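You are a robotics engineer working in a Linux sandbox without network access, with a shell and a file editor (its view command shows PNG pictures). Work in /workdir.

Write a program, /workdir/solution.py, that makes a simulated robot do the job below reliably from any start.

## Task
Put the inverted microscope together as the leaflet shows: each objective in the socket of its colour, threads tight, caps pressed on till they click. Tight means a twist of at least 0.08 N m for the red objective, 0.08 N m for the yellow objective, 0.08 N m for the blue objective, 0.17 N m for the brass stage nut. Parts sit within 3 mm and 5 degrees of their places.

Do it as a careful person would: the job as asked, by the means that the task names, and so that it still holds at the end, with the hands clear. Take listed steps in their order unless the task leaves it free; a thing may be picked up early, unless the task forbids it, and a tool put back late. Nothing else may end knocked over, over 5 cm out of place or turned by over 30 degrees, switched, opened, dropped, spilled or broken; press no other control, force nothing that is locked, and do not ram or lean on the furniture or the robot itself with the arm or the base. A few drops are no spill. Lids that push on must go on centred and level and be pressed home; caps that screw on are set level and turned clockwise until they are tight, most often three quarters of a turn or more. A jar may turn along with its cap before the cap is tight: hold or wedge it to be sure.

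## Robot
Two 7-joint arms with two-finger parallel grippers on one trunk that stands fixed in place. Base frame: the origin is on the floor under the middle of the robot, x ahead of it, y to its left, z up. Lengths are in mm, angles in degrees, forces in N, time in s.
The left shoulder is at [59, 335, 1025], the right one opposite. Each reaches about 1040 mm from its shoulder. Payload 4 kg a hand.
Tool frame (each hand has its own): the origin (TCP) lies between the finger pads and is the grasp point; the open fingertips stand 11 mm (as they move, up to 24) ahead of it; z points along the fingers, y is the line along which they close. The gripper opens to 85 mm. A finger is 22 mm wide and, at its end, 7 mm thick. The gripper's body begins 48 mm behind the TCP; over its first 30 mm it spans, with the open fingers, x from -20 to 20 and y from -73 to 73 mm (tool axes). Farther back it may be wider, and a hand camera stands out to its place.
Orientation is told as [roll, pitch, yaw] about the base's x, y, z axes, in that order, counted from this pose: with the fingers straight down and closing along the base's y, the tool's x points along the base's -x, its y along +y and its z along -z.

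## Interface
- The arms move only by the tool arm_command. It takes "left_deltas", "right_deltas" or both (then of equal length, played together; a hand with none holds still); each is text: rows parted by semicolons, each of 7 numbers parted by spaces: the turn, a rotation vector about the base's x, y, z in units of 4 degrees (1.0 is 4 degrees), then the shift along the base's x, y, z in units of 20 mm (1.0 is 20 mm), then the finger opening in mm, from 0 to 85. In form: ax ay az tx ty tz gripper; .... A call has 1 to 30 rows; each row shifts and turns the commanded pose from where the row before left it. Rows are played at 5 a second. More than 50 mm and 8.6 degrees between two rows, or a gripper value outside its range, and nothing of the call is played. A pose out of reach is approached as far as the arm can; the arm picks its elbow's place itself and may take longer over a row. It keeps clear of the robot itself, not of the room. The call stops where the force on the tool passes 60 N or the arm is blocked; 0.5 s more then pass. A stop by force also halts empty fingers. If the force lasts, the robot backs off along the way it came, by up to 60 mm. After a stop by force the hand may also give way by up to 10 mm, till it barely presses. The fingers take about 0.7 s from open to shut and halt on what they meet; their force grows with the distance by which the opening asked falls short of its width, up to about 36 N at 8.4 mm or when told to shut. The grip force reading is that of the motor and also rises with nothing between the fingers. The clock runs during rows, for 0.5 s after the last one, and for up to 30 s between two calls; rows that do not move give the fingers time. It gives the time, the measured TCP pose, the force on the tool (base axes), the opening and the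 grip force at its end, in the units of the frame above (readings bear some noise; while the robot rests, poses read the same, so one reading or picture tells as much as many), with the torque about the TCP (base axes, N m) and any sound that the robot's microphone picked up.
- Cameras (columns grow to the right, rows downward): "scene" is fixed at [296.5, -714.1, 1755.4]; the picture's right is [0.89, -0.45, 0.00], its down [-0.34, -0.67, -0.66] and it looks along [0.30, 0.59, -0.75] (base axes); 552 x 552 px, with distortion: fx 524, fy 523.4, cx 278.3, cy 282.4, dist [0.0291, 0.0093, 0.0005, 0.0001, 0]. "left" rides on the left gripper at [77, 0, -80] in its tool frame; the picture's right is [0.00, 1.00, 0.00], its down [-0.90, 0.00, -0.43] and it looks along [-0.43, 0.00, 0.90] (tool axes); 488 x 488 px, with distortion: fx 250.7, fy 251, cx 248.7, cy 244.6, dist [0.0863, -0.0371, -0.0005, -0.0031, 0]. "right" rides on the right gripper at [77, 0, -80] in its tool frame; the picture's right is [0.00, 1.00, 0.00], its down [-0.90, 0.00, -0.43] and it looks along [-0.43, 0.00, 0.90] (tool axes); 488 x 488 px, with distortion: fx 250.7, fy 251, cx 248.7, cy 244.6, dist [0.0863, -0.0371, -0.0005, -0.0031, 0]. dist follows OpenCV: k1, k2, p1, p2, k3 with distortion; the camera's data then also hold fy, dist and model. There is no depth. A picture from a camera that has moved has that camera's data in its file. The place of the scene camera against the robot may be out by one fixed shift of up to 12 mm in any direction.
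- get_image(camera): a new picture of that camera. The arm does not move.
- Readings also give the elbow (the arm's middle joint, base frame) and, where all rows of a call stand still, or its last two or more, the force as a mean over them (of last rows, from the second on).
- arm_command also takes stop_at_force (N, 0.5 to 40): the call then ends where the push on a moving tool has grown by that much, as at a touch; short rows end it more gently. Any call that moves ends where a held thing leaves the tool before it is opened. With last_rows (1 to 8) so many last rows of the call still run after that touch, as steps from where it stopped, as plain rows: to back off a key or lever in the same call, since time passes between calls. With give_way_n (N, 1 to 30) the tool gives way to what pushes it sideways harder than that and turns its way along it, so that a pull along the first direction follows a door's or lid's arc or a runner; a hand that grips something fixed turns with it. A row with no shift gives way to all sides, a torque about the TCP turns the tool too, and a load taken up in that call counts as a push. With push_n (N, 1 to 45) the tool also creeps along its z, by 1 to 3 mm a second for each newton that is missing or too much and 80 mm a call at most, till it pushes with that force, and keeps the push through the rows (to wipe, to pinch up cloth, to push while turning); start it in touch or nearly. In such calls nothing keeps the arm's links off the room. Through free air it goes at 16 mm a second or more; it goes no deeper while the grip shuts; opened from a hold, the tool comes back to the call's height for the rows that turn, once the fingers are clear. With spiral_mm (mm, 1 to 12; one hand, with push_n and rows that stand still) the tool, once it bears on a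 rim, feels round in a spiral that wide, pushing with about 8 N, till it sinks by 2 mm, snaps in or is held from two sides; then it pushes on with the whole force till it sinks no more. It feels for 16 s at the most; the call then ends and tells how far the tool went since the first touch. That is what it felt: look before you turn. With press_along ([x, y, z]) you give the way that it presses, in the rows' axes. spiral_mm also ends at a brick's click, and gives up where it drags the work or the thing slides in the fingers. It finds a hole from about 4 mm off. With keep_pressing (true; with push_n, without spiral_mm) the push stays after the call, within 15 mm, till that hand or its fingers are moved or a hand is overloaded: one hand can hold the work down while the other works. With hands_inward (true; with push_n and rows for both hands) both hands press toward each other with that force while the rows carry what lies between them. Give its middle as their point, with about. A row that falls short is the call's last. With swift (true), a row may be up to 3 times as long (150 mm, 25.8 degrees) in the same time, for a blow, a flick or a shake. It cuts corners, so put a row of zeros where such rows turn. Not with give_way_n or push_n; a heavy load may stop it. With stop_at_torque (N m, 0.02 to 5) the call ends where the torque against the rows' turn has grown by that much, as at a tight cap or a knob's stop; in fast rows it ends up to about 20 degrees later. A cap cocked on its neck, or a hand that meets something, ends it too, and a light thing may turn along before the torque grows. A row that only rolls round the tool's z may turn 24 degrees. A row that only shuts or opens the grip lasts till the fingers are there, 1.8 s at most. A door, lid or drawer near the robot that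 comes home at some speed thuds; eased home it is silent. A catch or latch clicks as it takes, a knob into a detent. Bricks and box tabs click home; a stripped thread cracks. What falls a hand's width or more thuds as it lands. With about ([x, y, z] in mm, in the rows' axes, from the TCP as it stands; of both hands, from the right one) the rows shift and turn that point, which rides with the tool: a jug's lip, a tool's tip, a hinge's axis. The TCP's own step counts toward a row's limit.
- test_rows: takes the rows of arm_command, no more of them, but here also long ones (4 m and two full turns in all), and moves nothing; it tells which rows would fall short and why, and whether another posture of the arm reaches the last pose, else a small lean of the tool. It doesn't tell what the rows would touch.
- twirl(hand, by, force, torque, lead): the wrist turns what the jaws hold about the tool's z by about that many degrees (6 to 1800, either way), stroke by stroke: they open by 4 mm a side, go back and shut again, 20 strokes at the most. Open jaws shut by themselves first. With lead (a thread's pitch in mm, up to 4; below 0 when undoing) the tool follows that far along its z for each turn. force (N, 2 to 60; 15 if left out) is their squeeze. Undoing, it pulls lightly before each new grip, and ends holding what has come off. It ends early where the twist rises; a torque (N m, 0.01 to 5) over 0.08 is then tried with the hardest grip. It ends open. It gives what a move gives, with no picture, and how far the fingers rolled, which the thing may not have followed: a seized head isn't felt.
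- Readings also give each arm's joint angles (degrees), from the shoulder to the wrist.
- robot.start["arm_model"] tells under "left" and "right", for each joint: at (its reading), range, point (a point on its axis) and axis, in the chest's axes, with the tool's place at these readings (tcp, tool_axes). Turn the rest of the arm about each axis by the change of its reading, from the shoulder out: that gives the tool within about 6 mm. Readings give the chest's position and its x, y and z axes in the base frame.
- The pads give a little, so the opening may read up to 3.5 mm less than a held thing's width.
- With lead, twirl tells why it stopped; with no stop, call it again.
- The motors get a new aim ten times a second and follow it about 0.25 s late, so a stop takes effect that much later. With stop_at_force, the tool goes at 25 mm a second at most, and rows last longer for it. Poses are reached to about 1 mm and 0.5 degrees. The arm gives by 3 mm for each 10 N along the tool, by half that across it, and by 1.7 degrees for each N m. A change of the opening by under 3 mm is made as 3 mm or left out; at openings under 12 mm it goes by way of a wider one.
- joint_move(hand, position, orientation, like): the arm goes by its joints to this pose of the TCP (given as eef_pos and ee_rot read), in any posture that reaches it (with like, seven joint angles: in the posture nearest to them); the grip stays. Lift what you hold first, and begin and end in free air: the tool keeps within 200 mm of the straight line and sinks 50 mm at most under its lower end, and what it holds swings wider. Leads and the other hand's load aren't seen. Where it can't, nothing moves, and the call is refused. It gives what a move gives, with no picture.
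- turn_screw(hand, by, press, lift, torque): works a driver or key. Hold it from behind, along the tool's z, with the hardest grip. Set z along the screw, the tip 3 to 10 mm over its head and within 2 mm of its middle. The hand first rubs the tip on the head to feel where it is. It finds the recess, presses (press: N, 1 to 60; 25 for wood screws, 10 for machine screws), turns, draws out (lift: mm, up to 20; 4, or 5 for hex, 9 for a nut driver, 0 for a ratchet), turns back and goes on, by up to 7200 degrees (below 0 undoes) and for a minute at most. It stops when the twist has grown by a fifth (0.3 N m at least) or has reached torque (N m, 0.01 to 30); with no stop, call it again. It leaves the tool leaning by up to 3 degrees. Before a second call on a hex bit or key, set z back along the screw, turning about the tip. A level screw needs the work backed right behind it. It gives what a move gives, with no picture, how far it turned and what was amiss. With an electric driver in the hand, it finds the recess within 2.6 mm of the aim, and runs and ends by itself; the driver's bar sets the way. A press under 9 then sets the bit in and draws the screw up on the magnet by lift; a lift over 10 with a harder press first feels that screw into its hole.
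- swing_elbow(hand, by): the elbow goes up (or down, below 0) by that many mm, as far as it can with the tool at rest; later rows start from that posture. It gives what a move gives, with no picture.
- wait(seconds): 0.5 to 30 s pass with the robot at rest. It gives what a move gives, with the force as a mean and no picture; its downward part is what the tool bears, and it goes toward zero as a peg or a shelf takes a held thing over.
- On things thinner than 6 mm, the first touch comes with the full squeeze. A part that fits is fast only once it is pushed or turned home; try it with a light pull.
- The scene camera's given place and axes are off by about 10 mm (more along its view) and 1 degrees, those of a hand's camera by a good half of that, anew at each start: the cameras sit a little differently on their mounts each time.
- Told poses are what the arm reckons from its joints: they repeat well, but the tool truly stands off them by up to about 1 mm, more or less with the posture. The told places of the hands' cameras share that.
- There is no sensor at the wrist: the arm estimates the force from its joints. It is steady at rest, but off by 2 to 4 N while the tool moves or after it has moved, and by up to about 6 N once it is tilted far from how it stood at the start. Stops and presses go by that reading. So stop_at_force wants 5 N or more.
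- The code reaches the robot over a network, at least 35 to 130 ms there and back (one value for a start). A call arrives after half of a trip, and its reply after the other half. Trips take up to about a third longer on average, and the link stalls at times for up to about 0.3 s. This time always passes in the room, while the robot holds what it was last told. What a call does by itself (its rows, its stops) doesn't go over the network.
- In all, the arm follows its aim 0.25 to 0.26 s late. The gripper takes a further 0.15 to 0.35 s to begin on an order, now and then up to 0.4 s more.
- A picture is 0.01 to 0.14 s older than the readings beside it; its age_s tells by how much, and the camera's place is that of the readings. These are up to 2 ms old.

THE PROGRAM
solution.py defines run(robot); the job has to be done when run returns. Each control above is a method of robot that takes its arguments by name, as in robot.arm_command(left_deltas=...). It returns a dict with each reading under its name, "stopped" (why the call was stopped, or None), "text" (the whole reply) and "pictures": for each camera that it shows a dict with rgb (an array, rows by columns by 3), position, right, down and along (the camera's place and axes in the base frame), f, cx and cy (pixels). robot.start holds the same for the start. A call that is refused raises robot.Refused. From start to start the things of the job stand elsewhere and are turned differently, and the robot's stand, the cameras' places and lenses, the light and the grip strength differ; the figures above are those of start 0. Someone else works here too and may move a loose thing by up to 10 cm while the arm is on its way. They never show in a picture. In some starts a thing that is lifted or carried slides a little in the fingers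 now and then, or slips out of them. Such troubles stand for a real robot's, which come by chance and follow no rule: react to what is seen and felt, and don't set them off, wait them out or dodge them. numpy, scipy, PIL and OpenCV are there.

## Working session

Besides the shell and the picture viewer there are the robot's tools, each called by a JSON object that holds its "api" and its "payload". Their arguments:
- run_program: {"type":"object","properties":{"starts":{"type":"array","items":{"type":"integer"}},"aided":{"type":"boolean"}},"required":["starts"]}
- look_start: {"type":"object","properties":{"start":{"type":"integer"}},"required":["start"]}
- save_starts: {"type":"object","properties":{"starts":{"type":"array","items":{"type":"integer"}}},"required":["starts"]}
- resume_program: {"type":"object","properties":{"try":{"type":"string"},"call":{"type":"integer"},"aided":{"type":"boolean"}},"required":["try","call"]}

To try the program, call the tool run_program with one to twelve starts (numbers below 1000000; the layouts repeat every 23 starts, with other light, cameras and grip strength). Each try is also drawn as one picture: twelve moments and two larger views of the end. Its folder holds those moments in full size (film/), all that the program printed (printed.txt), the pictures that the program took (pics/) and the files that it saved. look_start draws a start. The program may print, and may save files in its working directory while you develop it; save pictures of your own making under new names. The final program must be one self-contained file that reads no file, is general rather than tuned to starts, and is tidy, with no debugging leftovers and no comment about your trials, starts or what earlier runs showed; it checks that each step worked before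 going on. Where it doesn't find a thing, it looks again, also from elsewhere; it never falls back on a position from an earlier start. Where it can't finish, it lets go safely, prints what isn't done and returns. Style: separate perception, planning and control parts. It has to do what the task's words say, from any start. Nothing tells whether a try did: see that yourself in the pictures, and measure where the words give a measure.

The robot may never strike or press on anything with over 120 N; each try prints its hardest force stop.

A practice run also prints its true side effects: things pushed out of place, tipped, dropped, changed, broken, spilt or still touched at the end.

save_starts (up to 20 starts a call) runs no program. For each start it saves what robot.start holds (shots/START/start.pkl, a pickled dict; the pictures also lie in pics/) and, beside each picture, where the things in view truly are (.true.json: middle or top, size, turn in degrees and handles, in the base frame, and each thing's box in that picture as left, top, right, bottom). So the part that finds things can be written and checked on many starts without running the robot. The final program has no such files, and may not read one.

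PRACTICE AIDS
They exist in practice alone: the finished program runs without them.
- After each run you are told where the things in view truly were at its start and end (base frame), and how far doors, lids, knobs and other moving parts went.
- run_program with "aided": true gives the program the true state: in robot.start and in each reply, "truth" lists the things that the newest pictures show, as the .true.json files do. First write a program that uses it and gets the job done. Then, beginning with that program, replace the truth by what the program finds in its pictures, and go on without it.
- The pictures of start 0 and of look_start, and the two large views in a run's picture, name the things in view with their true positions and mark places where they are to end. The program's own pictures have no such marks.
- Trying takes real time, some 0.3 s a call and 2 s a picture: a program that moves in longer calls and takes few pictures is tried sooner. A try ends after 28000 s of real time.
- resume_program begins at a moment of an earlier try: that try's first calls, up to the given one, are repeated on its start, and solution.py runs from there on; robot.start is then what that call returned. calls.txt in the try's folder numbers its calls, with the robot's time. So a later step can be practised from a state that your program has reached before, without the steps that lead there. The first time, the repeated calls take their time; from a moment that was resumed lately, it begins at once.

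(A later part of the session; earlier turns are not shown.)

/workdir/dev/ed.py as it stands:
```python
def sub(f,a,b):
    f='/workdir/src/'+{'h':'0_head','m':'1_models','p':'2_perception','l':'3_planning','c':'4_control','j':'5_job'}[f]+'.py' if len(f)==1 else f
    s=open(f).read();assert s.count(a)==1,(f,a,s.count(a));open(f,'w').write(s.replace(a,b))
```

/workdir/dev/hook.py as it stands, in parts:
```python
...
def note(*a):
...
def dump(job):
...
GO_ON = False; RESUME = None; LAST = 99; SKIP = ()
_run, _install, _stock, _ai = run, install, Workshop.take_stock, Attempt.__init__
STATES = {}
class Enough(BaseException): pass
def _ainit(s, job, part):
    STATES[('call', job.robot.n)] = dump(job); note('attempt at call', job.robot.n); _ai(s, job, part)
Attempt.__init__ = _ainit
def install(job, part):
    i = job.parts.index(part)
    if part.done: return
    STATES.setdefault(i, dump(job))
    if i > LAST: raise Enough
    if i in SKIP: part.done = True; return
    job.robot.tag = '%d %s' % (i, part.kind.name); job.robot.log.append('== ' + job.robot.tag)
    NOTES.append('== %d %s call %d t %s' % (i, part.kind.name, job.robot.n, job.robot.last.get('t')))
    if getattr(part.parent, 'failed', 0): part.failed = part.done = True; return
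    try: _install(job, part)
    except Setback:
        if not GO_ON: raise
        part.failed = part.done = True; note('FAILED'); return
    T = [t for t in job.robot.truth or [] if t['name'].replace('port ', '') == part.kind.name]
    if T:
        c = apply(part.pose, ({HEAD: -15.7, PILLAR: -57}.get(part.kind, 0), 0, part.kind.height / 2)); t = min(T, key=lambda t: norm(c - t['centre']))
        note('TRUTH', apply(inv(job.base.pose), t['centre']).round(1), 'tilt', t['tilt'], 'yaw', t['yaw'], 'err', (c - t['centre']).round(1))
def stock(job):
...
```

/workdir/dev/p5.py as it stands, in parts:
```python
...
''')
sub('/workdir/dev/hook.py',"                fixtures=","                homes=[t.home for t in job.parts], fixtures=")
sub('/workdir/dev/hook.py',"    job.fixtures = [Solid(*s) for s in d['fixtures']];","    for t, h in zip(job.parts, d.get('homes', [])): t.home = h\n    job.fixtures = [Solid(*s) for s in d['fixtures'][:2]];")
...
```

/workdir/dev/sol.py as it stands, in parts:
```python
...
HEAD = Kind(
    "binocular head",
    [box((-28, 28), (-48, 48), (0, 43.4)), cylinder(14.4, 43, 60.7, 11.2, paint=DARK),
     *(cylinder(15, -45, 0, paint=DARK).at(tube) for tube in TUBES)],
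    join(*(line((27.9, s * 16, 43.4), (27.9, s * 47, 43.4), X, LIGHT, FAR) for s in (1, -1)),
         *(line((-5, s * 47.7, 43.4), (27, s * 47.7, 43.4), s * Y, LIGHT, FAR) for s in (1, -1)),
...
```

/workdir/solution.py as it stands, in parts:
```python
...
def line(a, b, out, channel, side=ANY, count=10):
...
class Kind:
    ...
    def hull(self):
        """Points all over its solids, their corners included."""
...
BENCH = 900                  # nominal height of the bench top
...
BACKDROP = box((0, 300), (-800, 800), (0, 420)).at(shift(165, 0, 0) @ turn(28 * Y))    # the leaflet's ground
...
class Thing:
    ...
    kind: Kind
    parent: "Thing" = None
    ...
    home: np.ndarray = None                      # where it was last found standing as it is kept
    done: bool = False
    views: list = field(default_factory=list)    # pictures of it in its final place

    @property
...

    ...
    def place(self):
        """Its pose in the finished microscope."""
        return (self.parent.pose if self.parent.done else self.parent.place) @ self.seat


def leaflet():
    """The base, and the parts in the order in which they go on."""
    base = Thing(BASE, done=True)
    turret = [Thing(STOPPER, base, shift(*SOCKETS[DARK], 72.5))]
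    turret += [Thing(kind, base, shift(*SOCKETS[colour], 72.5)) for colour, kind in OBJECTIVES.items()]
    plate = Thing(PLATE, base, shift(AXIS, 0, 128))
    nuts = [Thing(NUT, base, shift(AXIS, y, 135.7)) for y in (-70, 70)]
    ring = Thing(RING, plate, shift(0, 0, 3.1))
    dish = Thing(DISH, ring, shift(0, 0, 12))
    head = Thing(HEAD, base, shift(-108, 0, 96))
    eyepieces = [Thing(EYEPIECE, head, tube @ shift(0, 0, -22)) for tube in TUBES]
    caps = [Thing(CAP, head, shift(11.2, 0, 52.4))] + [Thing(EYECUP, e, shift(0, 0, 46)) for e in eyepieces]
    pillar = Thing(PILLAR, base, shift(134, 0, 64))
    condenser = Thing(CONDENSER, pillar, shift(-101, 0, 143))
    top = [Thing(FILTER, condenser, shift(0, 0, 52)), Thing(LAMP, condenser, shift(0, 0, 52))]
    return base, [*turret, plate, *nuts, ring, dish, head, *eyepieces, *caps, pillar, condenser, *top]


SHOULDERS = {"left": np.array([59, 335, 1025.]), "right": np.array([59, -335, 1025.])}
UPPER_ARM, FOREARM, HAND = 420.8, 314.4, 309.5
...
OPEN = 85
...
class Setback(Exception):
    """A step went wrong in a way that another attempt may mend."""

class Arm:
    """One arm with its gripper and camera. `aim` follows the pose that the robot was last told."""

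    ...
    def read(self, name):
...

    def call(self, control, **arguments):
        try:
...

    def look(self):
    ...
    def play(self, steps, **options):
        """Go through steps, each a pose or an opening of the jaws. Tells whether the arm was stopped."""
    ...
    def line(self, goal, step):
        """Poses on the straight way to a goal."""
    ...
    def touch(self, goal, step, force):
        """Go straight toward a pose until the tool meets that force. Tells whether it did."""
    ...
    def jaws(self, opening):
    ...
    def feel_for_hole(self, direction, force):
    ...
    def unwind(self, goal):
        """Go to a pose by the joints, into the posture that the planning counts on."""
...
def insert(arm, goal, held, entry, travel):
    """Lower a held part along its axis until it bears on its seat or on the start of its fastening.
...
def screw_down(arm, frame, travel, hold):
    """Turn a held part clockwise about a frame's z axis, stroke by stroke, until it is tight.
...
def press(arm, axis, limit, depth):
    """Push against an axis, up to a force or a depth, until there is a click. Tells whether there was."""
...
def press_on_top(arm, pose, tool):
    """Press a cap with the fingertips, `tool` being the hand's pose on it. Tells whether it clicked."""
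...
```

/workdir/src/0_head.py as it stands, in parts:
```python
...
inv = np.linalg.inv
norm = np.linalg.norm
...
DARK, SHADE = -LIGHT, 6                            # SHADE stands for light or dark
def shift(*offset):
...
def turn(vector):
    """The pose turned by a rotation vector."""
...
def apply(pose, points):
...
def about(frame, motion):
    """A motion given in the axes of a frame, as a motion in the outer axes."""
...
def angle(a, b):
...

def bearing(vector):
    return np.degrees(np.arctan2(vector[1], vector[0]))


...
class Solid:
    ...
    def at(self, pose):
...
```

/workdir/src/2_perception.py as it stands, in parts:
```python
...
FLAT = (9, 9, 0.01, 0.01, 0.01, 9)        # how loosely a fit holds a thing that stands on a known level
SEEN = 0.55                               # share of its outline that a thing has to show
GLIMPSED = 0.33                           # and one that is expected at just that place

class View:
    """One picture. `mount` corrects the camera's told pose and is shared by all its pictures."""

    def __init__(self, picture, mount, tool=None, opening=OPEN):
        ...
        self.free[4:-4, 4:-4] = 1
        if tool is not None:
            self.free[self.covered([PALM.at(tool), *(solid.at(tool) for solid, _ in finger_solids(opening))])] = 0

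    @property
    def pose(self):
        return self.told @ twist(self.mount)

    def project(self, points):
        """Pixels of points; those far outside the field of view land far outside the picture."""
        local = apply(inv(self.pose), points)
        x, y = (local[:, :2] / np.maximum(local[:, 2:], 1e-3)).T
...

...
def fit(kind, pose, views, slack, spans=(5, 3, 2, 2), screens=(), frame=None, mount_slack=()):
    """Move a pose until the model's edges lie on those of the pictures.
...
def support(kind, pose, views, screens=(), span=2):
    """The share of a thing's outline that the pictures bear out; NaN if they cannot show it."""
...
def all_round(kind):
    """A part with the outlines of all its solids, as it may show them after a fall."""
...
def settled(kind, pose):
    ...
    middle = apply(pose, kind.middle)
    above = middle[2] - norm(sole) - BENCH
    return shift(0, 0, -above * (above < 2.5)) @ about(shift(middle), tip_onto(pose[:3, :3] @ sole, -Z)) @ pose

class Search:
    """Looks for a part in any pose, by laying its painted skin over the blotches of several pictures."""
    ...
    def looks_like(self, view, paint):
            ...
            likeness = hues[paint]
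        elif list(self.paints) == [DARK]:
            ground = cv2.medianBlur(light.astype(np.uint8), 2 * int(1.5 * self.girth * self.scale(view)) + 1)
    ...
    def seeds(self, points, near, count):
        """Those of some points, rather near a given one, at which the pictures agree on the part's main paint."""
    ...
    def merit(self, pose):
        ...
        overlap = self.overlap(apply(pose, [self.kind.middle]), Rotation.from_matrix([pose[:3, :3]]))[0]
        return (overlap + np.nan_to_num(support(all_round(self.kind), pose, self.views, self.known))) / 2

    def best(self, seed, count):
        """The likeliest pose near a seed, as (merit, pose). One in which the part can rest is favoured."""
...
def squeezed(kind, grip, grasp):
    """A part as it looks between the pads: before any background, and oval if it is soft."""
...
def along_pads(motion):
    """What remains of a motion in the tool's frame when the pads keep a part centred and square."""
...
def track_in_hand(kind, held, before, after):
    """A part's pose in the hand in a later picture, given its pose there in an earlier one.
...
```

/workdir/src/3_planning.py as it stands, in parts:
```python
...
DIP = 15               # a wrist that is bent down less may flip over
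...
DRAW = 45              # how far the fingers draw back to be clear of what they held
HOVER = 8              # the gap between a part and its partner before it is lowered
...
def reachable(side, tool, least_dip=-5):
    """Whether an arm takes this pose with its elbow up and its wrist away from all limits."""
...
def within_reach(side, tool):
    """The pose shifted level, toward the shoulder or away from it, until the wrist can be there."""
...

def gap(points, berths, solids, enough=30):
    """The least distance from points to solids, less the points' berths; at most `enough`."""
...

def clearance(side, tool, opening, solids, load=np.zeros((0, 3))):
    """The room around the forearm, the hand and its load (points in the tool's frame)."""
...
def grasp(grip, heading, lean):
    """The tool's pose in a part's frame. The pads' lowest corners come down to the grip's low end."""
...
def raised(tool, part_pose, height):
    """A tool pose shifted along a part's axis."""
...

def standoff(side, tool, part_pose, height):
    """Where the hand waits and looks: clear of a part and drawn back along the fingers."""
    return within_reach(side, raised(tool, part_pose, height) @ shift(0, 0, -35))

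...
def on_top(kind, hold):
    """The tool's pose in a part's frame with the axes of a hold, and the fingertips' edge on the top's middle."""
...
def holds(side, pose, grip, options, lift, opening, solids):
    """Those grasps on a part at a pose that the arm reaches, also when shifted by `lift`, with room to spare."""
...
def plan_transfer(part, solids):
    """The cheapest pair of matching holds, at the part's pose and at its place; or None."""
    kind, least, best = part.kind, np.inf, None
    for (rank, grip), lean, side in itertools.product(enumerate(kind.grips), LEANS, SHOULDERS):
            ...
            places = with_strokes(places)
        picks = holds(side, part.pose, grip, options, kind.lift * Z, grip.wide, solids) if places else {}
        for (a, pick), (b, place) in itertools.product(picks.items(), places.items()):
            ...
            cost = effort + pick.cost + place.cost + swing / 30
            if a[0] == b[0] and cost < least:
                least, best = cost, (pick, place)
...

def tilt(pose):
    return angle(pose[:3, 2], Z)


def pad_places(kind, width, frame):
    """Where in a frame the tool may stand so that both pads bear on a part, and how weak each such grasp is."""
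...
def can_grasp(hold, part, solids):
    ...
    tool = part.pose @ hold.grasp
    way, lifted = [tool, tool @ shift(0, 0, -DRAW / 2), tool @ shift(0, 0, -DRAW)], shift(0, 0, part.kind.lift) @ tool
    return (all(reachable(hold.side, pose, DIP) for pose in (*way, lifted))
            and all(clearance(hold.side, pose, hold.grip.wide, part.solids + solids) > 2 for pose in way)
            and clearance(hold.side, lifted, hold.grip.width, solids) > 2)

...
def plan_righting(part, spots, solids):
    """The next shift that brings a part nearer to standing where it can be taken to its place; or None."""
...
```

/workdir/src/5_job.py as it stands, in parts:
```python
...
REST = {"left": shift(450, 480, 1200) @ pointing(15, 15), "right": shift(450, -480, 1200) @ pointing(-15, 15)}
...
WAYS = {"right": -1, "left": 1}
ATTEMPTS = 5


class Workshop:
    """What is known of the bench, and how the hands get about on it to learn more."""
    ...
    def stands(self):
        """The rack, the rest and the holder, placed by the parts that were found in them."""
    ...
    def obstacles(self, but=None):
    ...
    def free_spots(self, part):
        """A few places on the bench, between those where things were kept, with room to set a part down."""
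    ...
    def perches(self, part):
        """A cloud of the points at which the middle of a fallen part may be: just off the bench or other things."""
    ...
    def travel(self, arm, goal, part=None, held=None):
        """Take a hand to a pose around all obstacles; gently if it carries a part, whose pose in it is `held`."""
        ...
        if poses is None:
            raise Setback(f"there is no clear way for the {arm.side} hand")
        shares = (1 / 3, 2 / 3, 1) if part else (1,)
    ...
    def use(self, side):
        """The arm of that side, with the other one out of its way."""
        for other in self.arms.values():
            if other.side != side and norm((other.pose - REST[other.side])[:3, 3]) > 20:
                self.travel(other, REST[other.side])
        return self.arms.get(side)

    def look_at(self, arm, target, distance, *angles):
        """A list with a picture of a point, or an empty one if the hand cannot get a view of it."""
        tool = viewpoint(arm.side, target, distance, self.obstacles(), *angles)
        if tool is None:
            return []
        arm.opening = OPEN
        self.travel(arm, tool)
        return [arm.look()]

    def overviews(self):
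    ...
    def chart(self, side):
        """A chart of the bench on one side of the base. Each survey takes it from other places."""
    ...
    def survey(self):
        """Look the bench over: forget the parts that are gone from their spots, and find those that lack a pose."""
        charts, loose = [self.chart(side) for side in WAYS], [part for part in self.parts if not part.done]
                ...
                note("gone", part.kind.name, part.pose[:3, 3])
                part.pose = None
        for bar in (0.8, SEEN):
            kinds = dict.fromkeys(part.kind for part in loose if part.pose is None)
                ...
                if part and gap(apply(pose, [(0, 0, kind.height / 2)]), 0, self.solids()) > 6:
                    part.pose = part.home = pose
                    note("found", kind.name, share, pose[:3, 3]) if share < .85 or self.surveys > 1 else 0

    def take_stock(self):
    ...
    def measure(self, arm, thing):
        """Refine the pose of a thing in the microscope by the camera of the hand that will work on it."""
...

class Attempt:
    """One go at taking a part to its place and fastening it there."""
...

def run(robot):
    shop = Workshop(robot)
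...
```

View /workdir/v/a.png

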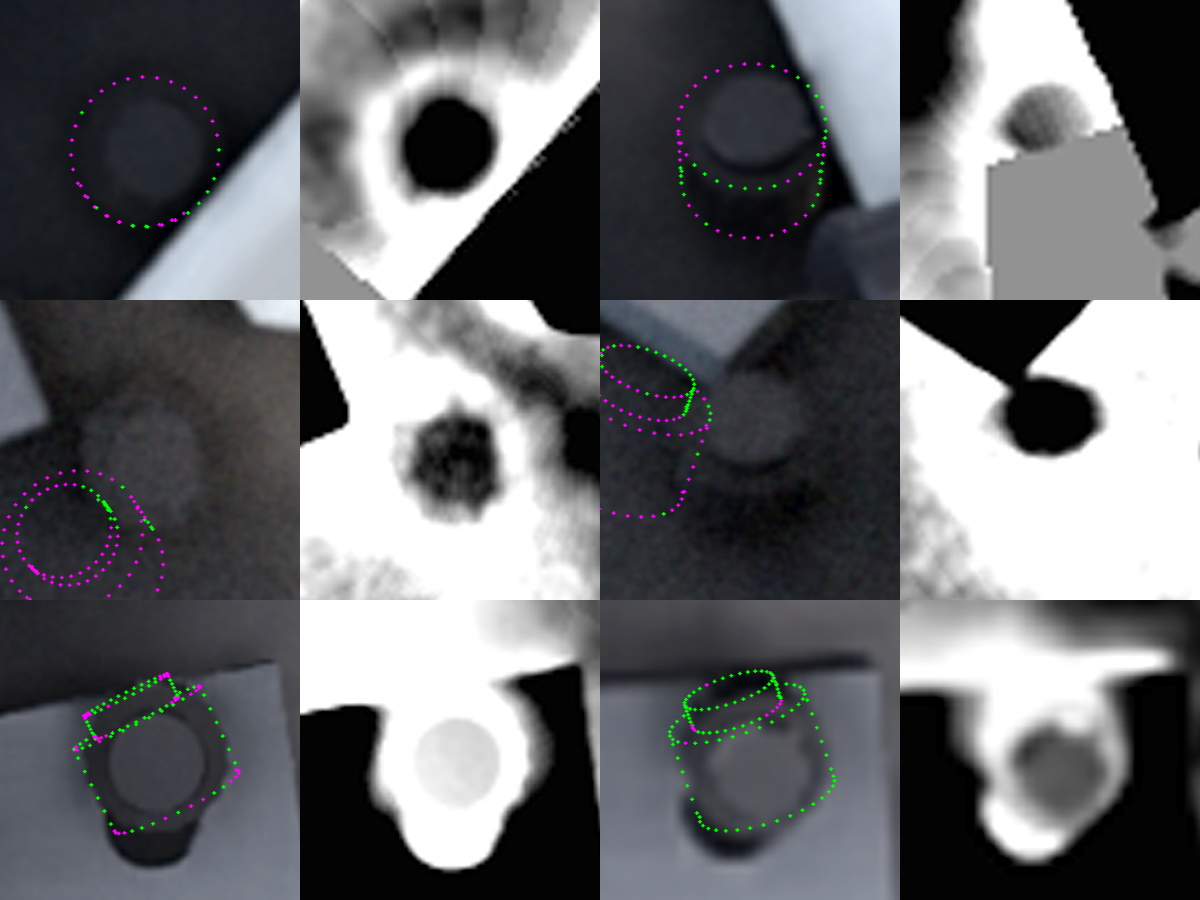

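```bash
cd /workdir/dev && cp -r ../src ../src_bak1 && python - <<'E'
from ed import sub
s=open('../src/2_perception.py').read()
a=s.index('        elif list(self.paints) == [DARK]');b=s.index('        else:\n            patch')
open('../src/2_perception.py','w').write(s[:a]+s[b:])
sub('p','''    above = middle[2] - norm(sole) - BENCH
    return shift(0, 0, -above * (above < 2.5)) @ about''','''    above = min((middle[2] - norm(sole) - BENCH - level for level in (0, kind.level * (tilt(pose) < 9))), key=abs)
    return shift(0, 0, -above * (abs(above) < 2.2)) @ about''')
sub('l','''def tilt(pose):
    return angle(pose[:3, 2], Z)


''','')
sub('h','''def bearing(''','''def tilt(pose):
    return angle(pose[:3, 2], Z)


def bearing(''')
s=open('../src/3_planning.py').read()
a=s.index('def gap(');b=s.index('def clearance(');g=s[a:b]
open('../src/3_planning.py','w').write(s[:a]+s[b:]);open('../src/0_head.py','a').write(g)
sub('p','''        return (overlap + np.nan_to_num(support(all_round(self.kind), pose, self.views, self.known))) / 2
''','''        outline = np.nan_to_num(support(all_round(self.kind), pose, self.views, self.known))
        return (overlap + outline) / 2 + gap(apply(pose, [self.kind.middle]), -4, self.known, 0) / 30
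''')
sub('m','''    done: bool = False
''','''    trail: np.ndarray = None                     # the point at which it was lost
    done: bool = False
''')
sub('m','''self.parent.place) @ self.seat
''','''self.parent.place) @ self.seat

    def within(self, height):
        """Whether it stands squarely in its place, or at most that high over it."""
        if self.pose is None:
            return False
        local = inv(self.place) @ self.pose
        return norm(local[:2, 3]) < 3.5 and -3.5 < local[2, 3] < height and tilt(local) < 8

    @property
    def engaged(self):
        return self.within(self.kind.entry + 2)

    @property
    def up(self):
        """The way in which it lifts off."""
        return self.pose[:3, 2] if self.engaged else Z

    def lose(self):
        if self.pose is not None:
            self.trail, self.pose = self.pose[:3, 3], None
''')
sub('l','''def standoff(side, tool, part_pose, height):
    """Where the hand waits and looks: clear of a part and drawn back along the fingers."""
    return within_reach(side, raised(tool, part_pose, height) @ shift(0, 0, -35))''','''def lifted(tool, part):
    """A tool pose shifted as far as a part has to rise before it is carried."""
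    return shift(part.kind.lift * part.up) @ tool


def standoff(side, tool, part):
    """Where the hand waits and looks: clear of a part and drawn back along the fingers."""
    return within_reach(side, lifted(tool, part) @ shift(0, 0, -35))''')
sub('l',"options, kind.lift * Z, grip.wide","options, kind.lift * part.up, grip.wide")
sub('l','''    way, lifted = [tool, tool @ shift(0, 0, -DRAW / 2), tool @ shift(0, 0, -DRAW)], shift(0, 0, part.kind.lift) @ tool
    return (all(reachable(hold.side, pose, DIP) for pose in (*way, lifted))''','''    way = [tool @ shift(0, 0, -back) for back in (0, DRAW / 2, DRAW)]
    return (all(reachable(hold.side, pose, DIP) for pose in (*way, lifted(tool, part)))''')
sub('l',"clearance(hold.side, lifted, hold","clearance(hold.side, lifted(tool, part), hold")
sub('l',"            if a[0] == b[0] and cost < least:","            if (a == b if engaged else a[0] == b[0]) and cost < least:")
sub('l',"    kind, least, best = part.kind, np.inf, None","    kind, engaged, least, best = part.kind, part.engaged, np.inf, None")
sub('c','''    def call(self''','''    @property
    def twisted(self):
        """Whether the arm has left the posture that the planning counts on."""
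        joints = self.read("joint angles")
        return joints[1] < -20 or abs(joints[2]) > 90 or abs(joints[4]) > 110 or joints[5] < -10

    def call(self''')
sub('c','''class Arm:''','''class NoWay(Setback):
    """No clear route was found; the hand has not moved."""


class Arm:''')
sub('j','raise Setback(f"there is no clear way','raise NoWay(f"there is no clear way')
sub('j','''        """The arm of that side, with the other one out of its way."""
        for other in self.arms.values():
            if other.side != side and norm((other.pose - REST[other.side])[:3, 3]) > 20:
                self.travel(other, REST[other.side])
''','''        """The arm of that side in a sound posture, with the other one out of its way."""
        for arm in self.arms.values():
            if arm.twisted:
                with suppress(Setback):
                    self.travel(arm, REST[arm.side])
                arm.unwind(REST[arm.side])
            elif arm.side != side and norm((arm.pose - REST[arm.side])[:3, 3]) > 20:
                self.travel(arm, REST[arm.side])
''')
sub('j','''        if tool is None:
            return []
        arm.opening = OPEN
        self.travel(arm, tool)
        return [arm.look()]
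''','''        if tool is not None:
            with suppress(NoWay):
                arm.opening = OPEN
                self.travel(arm, tool)
                return [arm.look()]
        return []
''')
sub('j','''        """Look the bench over: forget the parts that are gone from their spots, and find those that lack a pose."""''','''        """Look the bench over: forget the parts that are gone, and find those that stand as they are kept."""''')
sub('j','''                part.pose = None
''','''                part.lose()
''')
sub('j','''                    part.pose = part.home = pose
                    note("found", kind.name, share, pose[:3, 3]) if share < .85 or self.surveys > 1 else 0
''','''                    part.pose, part.home = pose, pose if part.home is None else part.home
                    note("found", kind.name, share, pose[:3, 3]) if share < .85 or self.surveys > 1 else 0
        return [view for chart in charts for view in chart.views]

    def scenery(self, part):
        """All that shows in a picture beside a part."""
        return self.solids(part) + self.stands() + [BACKDROP.at(self.base.pose)]

    def examine(self, part):
        """Look at a part from close by and all round, and correct its pose. Gives the merit of that pose."""
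        middle, views = apply(part.pose, part.kind.middle), []
        sides = sorted(WAYS, key=lambda side: abs(norm(middle - SHOULDERS[side]) - 580))
        angles = (10, 0), (40, 75), (40, -75), (35, 0), (25, 130), (25, -130), (25, 45), (25, -45)
        for side, (lean, around) in itertools.product(sides, angles):
            if len(views) < 5:
                views += self.look_at(self.use(side), middle, 160 + part.kind.radius, 0, lean, around)
        if len(views) < 2:
            return 0
        merit, part.pose = Search(part.kind, views, self.scenery(part)).best(middle, 10)
        note("examined", part.kind.name, len(views), merit, part.pose[:3, 3], tilt(part.pose))
        if part.engaged:
            part.pose = shift((part.pose - part.place)[:3, 3]) @ part.place
        return merit

    def trace(self, part, views):
        """Find a lost part in whatever pose it lies: roughly in wide views, then from close by."""
        search, found = Search(part.kind, views, self.scenery(part)), []
        leads = [search.best(seed, 6) for seed in search.seeds(self.perches(part), part.trail, 6)]
        leads += [(search.merit(pose) + 0.1, pose) for pose in (part.pose, part.place) if pose is not None]
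        note("leads", *[(round(float(m), 2), p[:3, 3].round().tolist()) for m, p in leads])
        for promise, pose in sorted(leads, key=lambda lead: -lead[0]):
            if len(found) < 4 and all(merit < max(promise + 0.1, 0.35) and norm((pose - other)[:2, 3]) > 30
                                      for merit, other in found):
                part.pose = pose
                found.append((self.examine(part), part.pose))
        merit, pose = max(found, key=lambda lead: lead[0])
        part.pose, part.trail = (pose, None) if merit > LIKELY else (None, part.trail)

    def look_again(self):
        """Survey the bench anew, and trace each part that has been lost."""
        views = self.survey()
        lost = [part for part in self.parts if part.trail is not None]
        for side, x in itertools.product(reversed(WAYS), (-150, 60)):
            if any(part.pose is None for part in lost):
                views += self.look_at(self.use(side), apply(self.base.pose, (x, 0, 50)), 330, 0, 20)
        for part in sorted(lost, key=lambda part: (part.pose is None, -part.kind.radius)):
            self.trace(part, views)
''')
sub('p','''

class View:''','''LIKELY = 0.25                             # the merit that a fallen part's pose has to reach


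class View:''')
s=open('../src/5_job.py').read()
a=s.index('class Attempt:');b=s.index('def run(robot)')
s=s[:a]+'''class Handling:
    """A hand's dealings with one part, from the grasp to the release."""

    def __init__(self, shop, part, pick):
        self.shop, self.part, self.kind = shop, part, part.kind
        self.pick, self.grip, self.arm = pick, pick.grip, shop.use(pick.side)
        self.origin = part.pose
        self.held = None                     # the part's pose in the tool's frame, while it is in the hand

    def close_on(self, tool):
        """Go gently to a pose around the part, and shut the jaws."""
        arm = self.arm
        if arm.touch(tool, 4, 8) and norm((arm.pose - tool)[:3, 3]) > 2.5:
            raise Setback("the fingers met something on their way to it")
        arm.jaws(self.grip.shut)
        note("width", arm.width, arm.read("finger_force"))
        if not arm.holds(self.grip):
            raise Setback("the fingers did not close on it")

    def take_over(self, pose):
        self.origin = self.part.pose = pose
        self.held = along_pads(inv(self.arm.pose) @ pose @ self.pick.grasp) @ inv(self.pick.grasp)

    def lift(self):
        self.arm.move(self.arm.line(lifted(self.arm.aim, self.part), 8))

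    def carry(self, tool):
        self.shop.travel(self.arm, within_reach(self.arm.side, tool), self.part, self.held)
        if not self.arm.holds(self.grip):
            raise Setback("it slipped out of the fingers")

    def put_down(self, goal):
        """Carry the part over a pose and lower it until it rests."""
        arm, tool = self.arm, goal @ inv(self.held)
        self.carry(shift(0, 0, self.kind.lift) @ tool)
        arm.touch(shift(0, 0, -15) @ tool, 2.5, 6)
        note("put down", (arm.pose - tool)[:3, 3])
        if self.kind.level and (arm.pose - tool)[2, 3] > 3:
            arm.feel_for_hole(-Z, 8)
        self.part.pose, self.held = goal, None

    def let_go(self):
        """Open the jaws and draw the fingers back the way they point."""
        self.arm.jaws(self.grip.wide)
        self.arm.move(self.arm.line(within_reach(self.arm.side, self.arm.pose @ shift(0, 0, -DRAW)), 8))

    def back_out(self):
        """After a setback, put a part that is still held back where it came from, and get the hand clear."""
        arm, part = self.arm, self.part
        note("back out", arm.look() and "", __import__("sys").exception())
        if self.held is not None:
            part.pose = arm.pose @ self.held
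            away = within_reach(arm.side, shift((self.kind.entry + HOVER) * part.up) @ arm.pose)
            try:
                if arm.holds(self.grip) and not arm.touch(away, 4, 15):
                    self.put_down(part.home if replace(part, pose=self.origin).engaged else self.origin)
            except Setback:
                if arm.holds(self.grip):
                    arm.touch(shift(0, 0, BENCH - arm.pose[2, 3]) @ arm.pose, 4, 8)
                part.pose = arm.pose @ self.held
        self.let_go()

    def perform(self):
        try:
            self.work()
        except Setback:
            self.back_out()
            raise
        self.let_go()
        self.inspect()


class Righting(Handling):
    """Takes a part as it lies and sets it down in a better pose."""

    def __init__(self, shop, part, pick, goal):
        super().__init__(shop, part, pick)
        self.goal = goal
        note("righting", pick.side, pick.grip.width, pick.cost, 90 - angle((part.pose @ pick.grasp)[:3, 0], Z), 90 - angle((goal @ pick.grasp)[:3, 0], Z), goal[:3, 3], tilt(goal))

    def work(self):
        tool = self.part.pose @ self.pick.grasp
        self.arm.opening = self.grip.wide
        self.shop.travel(self.arm, tool @ shift(0, 0, -DRAW))
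        self.close_on(tool)
        self.take_over(self.part.pose)
        self.lift()
        self.put_down(self.goal)

    def inspect(self):
        if self.shop.examine(self.part) < LIKELY:
            raise Setback("it did not stay where it was set down")


class Fitting(Handling):
    """Takes a part to its place and fastens it there."""

    def __init__(self, shop, part, pick, place):
        super().__init__(shop, part, pick)
        shop.measure(self.arm, part.parent)
        self.place, self.goal = place, part.place @ place.grasp @ inv(pick.grasp)
        self.in_hand = squeezed(part.kind, self.grip, pick.grasp)
        self.clicks = self.arm.clicks
        note("plan", pick.side, angle(pick.grasp[:3, 2], -Z), bearing((part.pose @ pick.grasp)[:, 0]), bearing((part.place @ place.grasp)[:, 0]), place.stroke, pick.cost, place.cost)

    def work(self):
        arm, kind, goal = self.arm, self.kind, self.goal
        on_thread = kind.fastening == "screw" and self.part.engaged
        first_view = self.take()
        if not on_thread:
            self.lift()
            self.carry(raised(goal @ inv(self.held), goal, kind.entry + HOVER + 20))
            self.held = track_in_hand(self.in_hand, self.held, first_view, arm.look())
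            arm.move(arm.line(raised(goal @ inv(self.held), goal, kind.entry + HOVER), 10))
            insert(arm, goal, self.held, kind.entry, kind.travel)
        if kind.fastening == "screw":
            screw_down(arm, shift((arm.pose @ self.held - goal)[:3, 3]) @ goal, kind.travel, self.place)
        self.part.pose, self.held = goal @ turn(-kind.sag * Y), None
        if kind.fastening == "click":
            self.click()

    def take(self):
        """Look at the part from close by and close the jaws on it. Gives a picture of it in the grip."""
        arm, part, kind, pose = self.arm, self.part, self.kind, self.part.pose
        arm.opening = self.grip.loose if part.engaged else self.grip.wide
        self.shop.travel(arm, standoff(arm.side, pose @ self.pick.grasp, part))
        if not part.engaged:
            views, screens = [arm.look()], self.shop.solids(part)
            pose = fit(kind, pose, views, FLAT, (7, 4, 2, 2), screens)
            note("close look", support(kind, pose, views, screens), pose[:3, 3], (pose - part.pose)[:2, 3])
            if not support(kind, pose, views, screens) > SEEN:
                raise Setback("it is no longer where it was")
        arm.move(arm.line(lifted(pose @ self.pick.grasp, part), 15))
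        self.close_on(pose @ self.pick.grasp)
        view = arm.look()
        self.take_over(fit(self.in_hand, pose, [view], (0.3, 0.3, 0.01, 0.01, 0.01, 0.3), (5, 3, 2)))
        return view

    def click(self):
        """Press a held cap home: in the grip as far as that holds, then with the fingertips on its top."""
        arm, kind, pose = self.arm, self.kind, self.part.pose
        if arm.clicks == self.clicks:
            press(arm, pose[:3, 2], 0.7 * arm.read("finger_force"), 2.5)
        arm.jaws(self.grip.loose)
        if arm.clicks > self.clicks:
            return
        arm.move(arm.line(raised(arm.pose, pose, kind.height - self.grip.low + 8), 8))
        arm.jaws(kind.rim)
        if not any(press_on_top(arm, pose, on_top(kind, self.place)) for _ in range(3)):
            raise Setback("it does not click")

    def let_go(self):
        """Open the jaws a little and lift them off the part."""
        arm, part = self.arm, self.part
        arm.jaws(max(self.grip.loose, arm.opening))
        arm.move([*arm.line(within_reach(arm.side, lifted(arm.pose, part)), 8), standoff(arm.side, arm.pose, part)])

    def inspect(self):
        """See that the part sits in its place, unless its click has told so; twice if the first look leaves doubt."""
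        part, screens = self.part, self.shop.solids(self.part)
        if self.kind.fastening != "click":
            part.views = [self.arm.look()]
            part.pose = fit(self.kind, part.pose, part.views, FLAT, screens=screens)
            note("inspect", support(self.kind, part.pose, part.views, screens), (part.pose - part.place)[:3, 3])
            if not support(self.kind, part.pose, part.views, screens) > SEEN:
                self.shop.measure(self.arm, part)
                note("again", support(self.kind, part.pose, part.views, screens), (part.pose - part.place)[:3, 3])
            if not (support(self.kind, part.pose, part.views, screens) > GLIMPSED and part.within(2.5)):
                part.lose()
                raise Setback("it does not sit in its place")
        part.done = True


def next_step(shop, part):
    """What to do with a part: fit it if it stands ready, else right it, else fit it as it lies."""
    if part.pose is None:
        raise Setback("it is nowhere to be seen")
    solids = shop.obstacles(part)
    transfer = plan_transfer(part, solids)
    ready = part.engaged or any(angle(sole, -part.pose[2, :3]) < 5 for sole in [-Z, *part.kind.footings])
    move = None if ready and transfer else plan_righting(part, shop.free_spots(part), solids)
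    if move:
        return Righting(shop, part, *move)
    if transfer:
        return Fitting(shop, part, *transfer)
    raise Setback("no hand can take it from where it lies")


def install(shop, part):
    """Put one part in its place. After a setback it is looked for anew, unless it is known to be in its socket."""
    setbacks, unsure = 0, part.pose is None
    for _ in range(STEPS):
        try:
            if unsure:
                part.lose()
                shop.look_again()
                part.done = part.kind.fastening == "set" and part.within(2.5)
            unsure = part.engaged
            if not part.done:
                next_step(shop, part).perform()
        except Setback as setback:
            print(f"{part.kind.name}: {setback}")
            setbacks, unsure = setbacks + 1, unsure or not part.engaged
        if part.done:
            return
        if setbacks == ATTEMPTS:
            break
    raise Setback(f"the {part.kind.name} could not be put in its place")


'''+s[b:]
s=s.replace("ATTEMPTS = 5\n","ATTEMPTS = 6                               # how many setbacks a part may have\nSTEPS = 16                                 # and how often it is taken up in all\n")
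open('../src/5_job.py','w').write(s)
H='/workdir/dev/hook.py'
sub(H,"Workshop.take_stock, Attempt.__init__","Workshop.take_stock, next_step")
sub(H,'''def _ainit(s, job, part):
    STATES[('call', job.robot.n)] = dump(job); note('attempt at call', job.robot.n); _ai(s, job, part)
Attempt.__init__ = _ainit
''','''def next_step(job, part):
    STATES[('call', job.robot.n)] = dump(job); note('step at call', job.robot.n); return _ai(job, part)
_ex = Workshop.examine
def true_of(job, part, pics):
    K = part.kind; c = apply(part.pose, (K.hull.max(0) + K.hull.min(0)) / 2)
    T = [t for p in pics for t in p['truth'] or [] if t['name'].replace('port ', '') == K.name]
    if T:
        t = min(T, key=lambda t: norm(c - t['centre'])); note('  TRUE tilt', t['tilt'], 'err', (c - t['centre']).round(1))
def _examine(job, part):
    k = len(job.robot.pics); d = dump(job); m = _ex(job, part); true_of(job, part, job.robot.pics[k:])
    STATES[('exam', job.robot.n)] = dict(d, part=job.parts.index(part), pose=part.pose.copy(), merit=m, pics=[p['n'] for p in job.robot.pics[k:]]); note('  exam', job.robot.n); return m
Workshop.examine = _examine
_tr = Workshop.trace
def _trace(job, part, views):
    STATES[('trace', job.robot.n)] = dict(dump(job), part=job.parts.index(part), trail=part.trail, pics=[p['n'] for p in job.robot.pics if any(v.rgb is p['rgb'] for v in views)]); note('trace', part.kind.name, job.robot.n); _tr(job, part, views)
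Workshop.trace = _trace
''')
E
cat > scatter.py <<'E'
_inst2 = _install
def _install(job, part):
    """drop the part on purpose, then recover it and (if FIT) install it"""
    i = job.parts.index(part); rng = np.random.default_rng(int(job.base.pose[1, 3] * 100) % 9999 + i)
    if i not in DROP:
        if FIT: _inst2(job, part)
        return
    if not FIT: part.parent, part.seat = job.base, inv(job.base.pose) @ part.place
    try:
        a = Fitting(job, part, *plan_transfer(part, job.obstacles(part))); arm = a.arm
        a.take(); a.lift()
        for tries in range(300):
            tl = rng.uniform(10, 70) if part.kind.height > 20 else rng.uniform(70, 130) * (1 - tries / 400)
            d = apply(turn(rng.uniform(0, 360) * Z), X)
            t = shift(*rng.uniform([0, -40], [50, 40]), rng.uniform(10, 60)) @ about(shift(arm.pose[:3, 3]), turn(tl * d)) @ arm.pose
            if reachable(arm.side, t, DIP) and clearance(arm.side, t, 70, job.obstacles(part), apply(a.held, part.kind.hull)) > 14: break
        job.travel(arm, t, part, a.held); arm.play([min(arm.width + 25, 85)] * 12); part.pose = arm.pose @ a.held; part.lose()
    except Setback as e: note('drop failed', str(e)); part.lose()
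    try: _inst2(job, part)
    except Ready: note('READY')
    except Setback: note('FAILED'); part.trail = None; part.done = True
class Ready(Exception): pass
_ns = next_step
def next_step(job, part):
    s = _ns(job, part)
    if not FIT and isinstance(s, Fitting):
        try: s.take()
        finally: s.let_go()
        raise Ready
    return s
E
./mk.sh - - "$(cat scatter.py)
FIT=False;DROP=(2,5,7,8,12,13,16,17,18);ATTEMPTS=3"; python -c "import ast;ast.parse(open('../solution.py').read())"; python -m pyflakes ../solution.py
```

```text
-rw-r--r-- 1 agent agent 100502 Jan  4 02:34 solution.py
python3.13: No module named pyflakes
```

```bash
cd /workdir/dev && sed -i 's/^    if T:\n        c = apply(part.pose, ({HEAD/XX/' hook.py && python - <<'E'
from ed import sub
sub('/workdir/dev/hook.py',"    if T:\n        c = apply(part.pose, ({HEAD","    if T and part.pose is not None:\n        c = apply(part.pose, ({HEAD")
E
./mk.sh - - "$(cat scatter.py)
FIT=False;DROP=(2,5,7,8,12,13,16,17,18);ATTEMPTS=3"
```

```text
-rw-r--r-- 1 agent agent 100528 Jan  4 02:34 solution.py
```

{"api": "run_program", "payload": {"starts": [8,6], "aided": true}}

```text
start 8: the program ran to its end; ended at 2837 s after 914 calls; force stops 0; side effects: inv yellow on the floor; picture: runs/019_start8/film.png
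truly, at the start (base frame, mm): stage plate middle [634.0, 309.0, 925.0], turned -92.0 degrees; blue dish ring middle [657.0, 484.0, 908.0], turned -98.0 degrees; pink culture dish middle [738.0, 348.0, 906.0], turned -63.0 degrees; binocular head middle [527.0, -56.0, 941.0], turned -82.0 degrees; eyepiece middle [556.0, -150.0, 926.0], turned -77.0 degrees; eyepiece middle [581.0, -260.0, 926.0], turned -70.0 degrees; lamp pillar middle [765.0, -120.0, 994.0], turned -96.0 degrees; condenser middle [622.0, -146.0, 928.0], turned -81.0 degrees; green filter middle [652.0, -386.0, 906.0], turned -102.0 degrees; red objective middle [532.0, 350.0, 923.0], turned -89.0 degrees; yellow objective middle [533.0, 300.0, 927.0], turned -89.0 degrees; blue objective middle [531.0, 400.0, 931.0], turned -89.0 degrees; black socket stopper middle [534.0, 250.0, 916.0], turned -89.0 degrees; brass stage nut middle [522.0, 463.0, 908.0], turned -94.0 degrees; brass stage nut middle [546.0, 523.0, 908.0], turned -90.0 degrees; grey eyecup middle [522.0, -280.0, 908.0], turned -82.0 degrees
truly, at the end (base frame, mm): stage plate middle [634.0, 309.0, 925.0], turned -92.0 degrees; blue dish ring middle [689.0, 441.0, 908.0], turned -79.0 degrees; pink culture dish middle [763.0, 348.0, 906.0], turned -66.0 degrees; binocular head middle [527.0, -56.0, 941.0], turned -82.0 degrees; eyepiece middle [494.0, -175.0, 916.0], turned -65.0 degrees; eyepiece middle [581.0, -260.0, 926.0], turned -70.0 degrees; lamp pillar middle [765.0, -120.0, 994.0], turned -96.0 degrees; condenser middle [626.0, -151.0, 922.0], turned -148.0 degrees; green filter middle [652.0, -386.0, 906.0], turned -102.0 degrees; red objective middle [532.0, 350.0, 923.0], turned -89.0 degrees; yellow objective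 middle [337.0, -509.0, 12.0], turned -2.0 degrees; blue objective middle [531.0, 400.0, 931.0], turned -89.0 degrees; black socket stopper middle [534.0, 250.0, 916.0], turned -89.0 degrees; brass stage nut middle [522.0, 463.0, 908.0], turned -94.0 degrees; brass stage nut middle [546.0, 522.0, 908.0], turned 103.0 degrees; grey eyecup middle [522.0, -280.0, 908.0], turned -82.0 degrees
yellow objective: the left arm fell short of its aim
yellow objective: the left arm fell short of its aim
yellow objective: the left arm fell short of its aim
red cap: the right arm fell short of its aim
red cap: the right arm fell short of its aim
red cap: the right arm fell short of its aim
grey eyecup: the fingers did not close on it
grey eyecup: it is nowhere to be seen
grey eyecup: it is nowhere to be seen
condenser: the fingers did not close on it
condenser: the fingers did not close on it
condenser: the fingers met something on their way to it
Traceback (most recent call last):
  File "solution.py", line 1946, in run
    try: _run(spy)
  File "solution.py", line 1849, in run
    install(shop, part)
  File "solution.py", line 1929, in install
    try: _install(job, part)
  File "solution.py", line 1962, in _install
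    a = Fitting(job, part, *plan_transfer(part, job.obstacles(part))); arm = a.arm
TypeError: Value after * must be an iterable, not NoneType

start 6: the program ran to its end; ended at 1836 s after 591 calls; force stops 0; side effects: none; picture: runs/019_start6/film.png
truly, at the start (base frame, mm): stage plate middle [596.0, 386.0, 925.0], turned -86.0 degrees; blue dish ring middle [585.0, 561.0, 908.0], turned -60.0 degrees; pink culture dish middle [684.0, 527.0, 906.0], turned -73.0 degrees; binocular head middle [530.0, -29.0, 941.0], turned -83.0 degrees; eyepiece middle [599.0, -125.0, 926.0], turned -104.0 degrees; eyepiece middle [598.0, -203.0, 926.0], turned -102.0 degrees; lamp pillar middle [697.0, -34.0, 994.0], turned -80.0 degrees; condenser middle [746.0, -127.0, 928.0], turned -116.0 degrees; green filter middle [644.0, -308.0, 906.0], turned -83.0 degrees; red objective middle [488.0, 397.0, 923.0], turned -80.0 degrees; yellow objective middle [497.0, 348.0, 927.0], turned -80.0 degrees; blue objective middle [480.0, 447.0, 931.0], turned -80.0 degrees; black socket stopper middle [506.0, 299.0, 916.0], turned -80.0 degrees; brass stage nut middle [565.0, 645.0, 908.0], turned -58.0 degrees; brass stage nut middle [462.0, 562.0, 908.0], turned -96.0 degrees; grey eyecup middle [521.0, -210.0, 908.0], turned -69.0 degrees
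truly, at the end (base frame, mm): stage plate middle [596.0, 386.0, 925.0], turned -86.0 degrees; blue dish ring middle [635.0, 529.0, 908.0], turned -40.0 degrees; pink culture dish middle [754.0, 411.0, 906.0], turned 10.0 degrees; binocular head middle [530.0, -29.0, 941.0], turned -83.0 degrees; eyepiece middle [599.0, -125.0, 926.0], turned -104.0 degrees; eyepiece middle [598.0, -203.0, 926.0], turned -102.0 degrees; lamp pillar middle [697.0, -34.0, 994.0], turned -80.0 degrees; condenser middle [752.0, -127.0, 928.0], turned -117.0 degrees; green filter middle [644.0, -308.0, 906.0], turned -83.0 degrees; red objective middle [488.0, 397.0, 923.0], turned -80.0 degrees; yellow objective middle [515.0, 604.0, 921.0], turned 20.0 degrees; blue objective middle [480.0, 447.0, 931.0], turned -80.0 degrees; black socket stopper middle [506.0, 299.0, 916.0], turned -80.0 degrees; brass stage nut middle [658.0, 559.0, 908.0], turned 143.0 degrees; grey eyecup middle [530.0, -166.0, 907.0], turned -26.0 degrees; grey eyecup middle [529.0, -274.0, 908.0], turned -89.0 degrees
red cap: the fingers did not close on it
red cap: the fingers did not close on it
red cap: the fingers did not close on it
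condenser: the fingers did not close on it
condenser: the fingers did not close on it
condenser: the fingers did not close on it
Traceback (most recent call last):
  File "solution.py", line 1946, in run
    try: _run(spy)
  File "solution.py", line 1849, in run
    install(shop, part)
  File "solution.py", line 1929, in install
    try: _install(job, part)
  File "solution.py", line 1962, in _install
    a = Fitting(job, part, *plan_transfer(part, job.obstacles(part))); arm = a.arm
TypeError: Value after * must be an iterable, not NoneType
```

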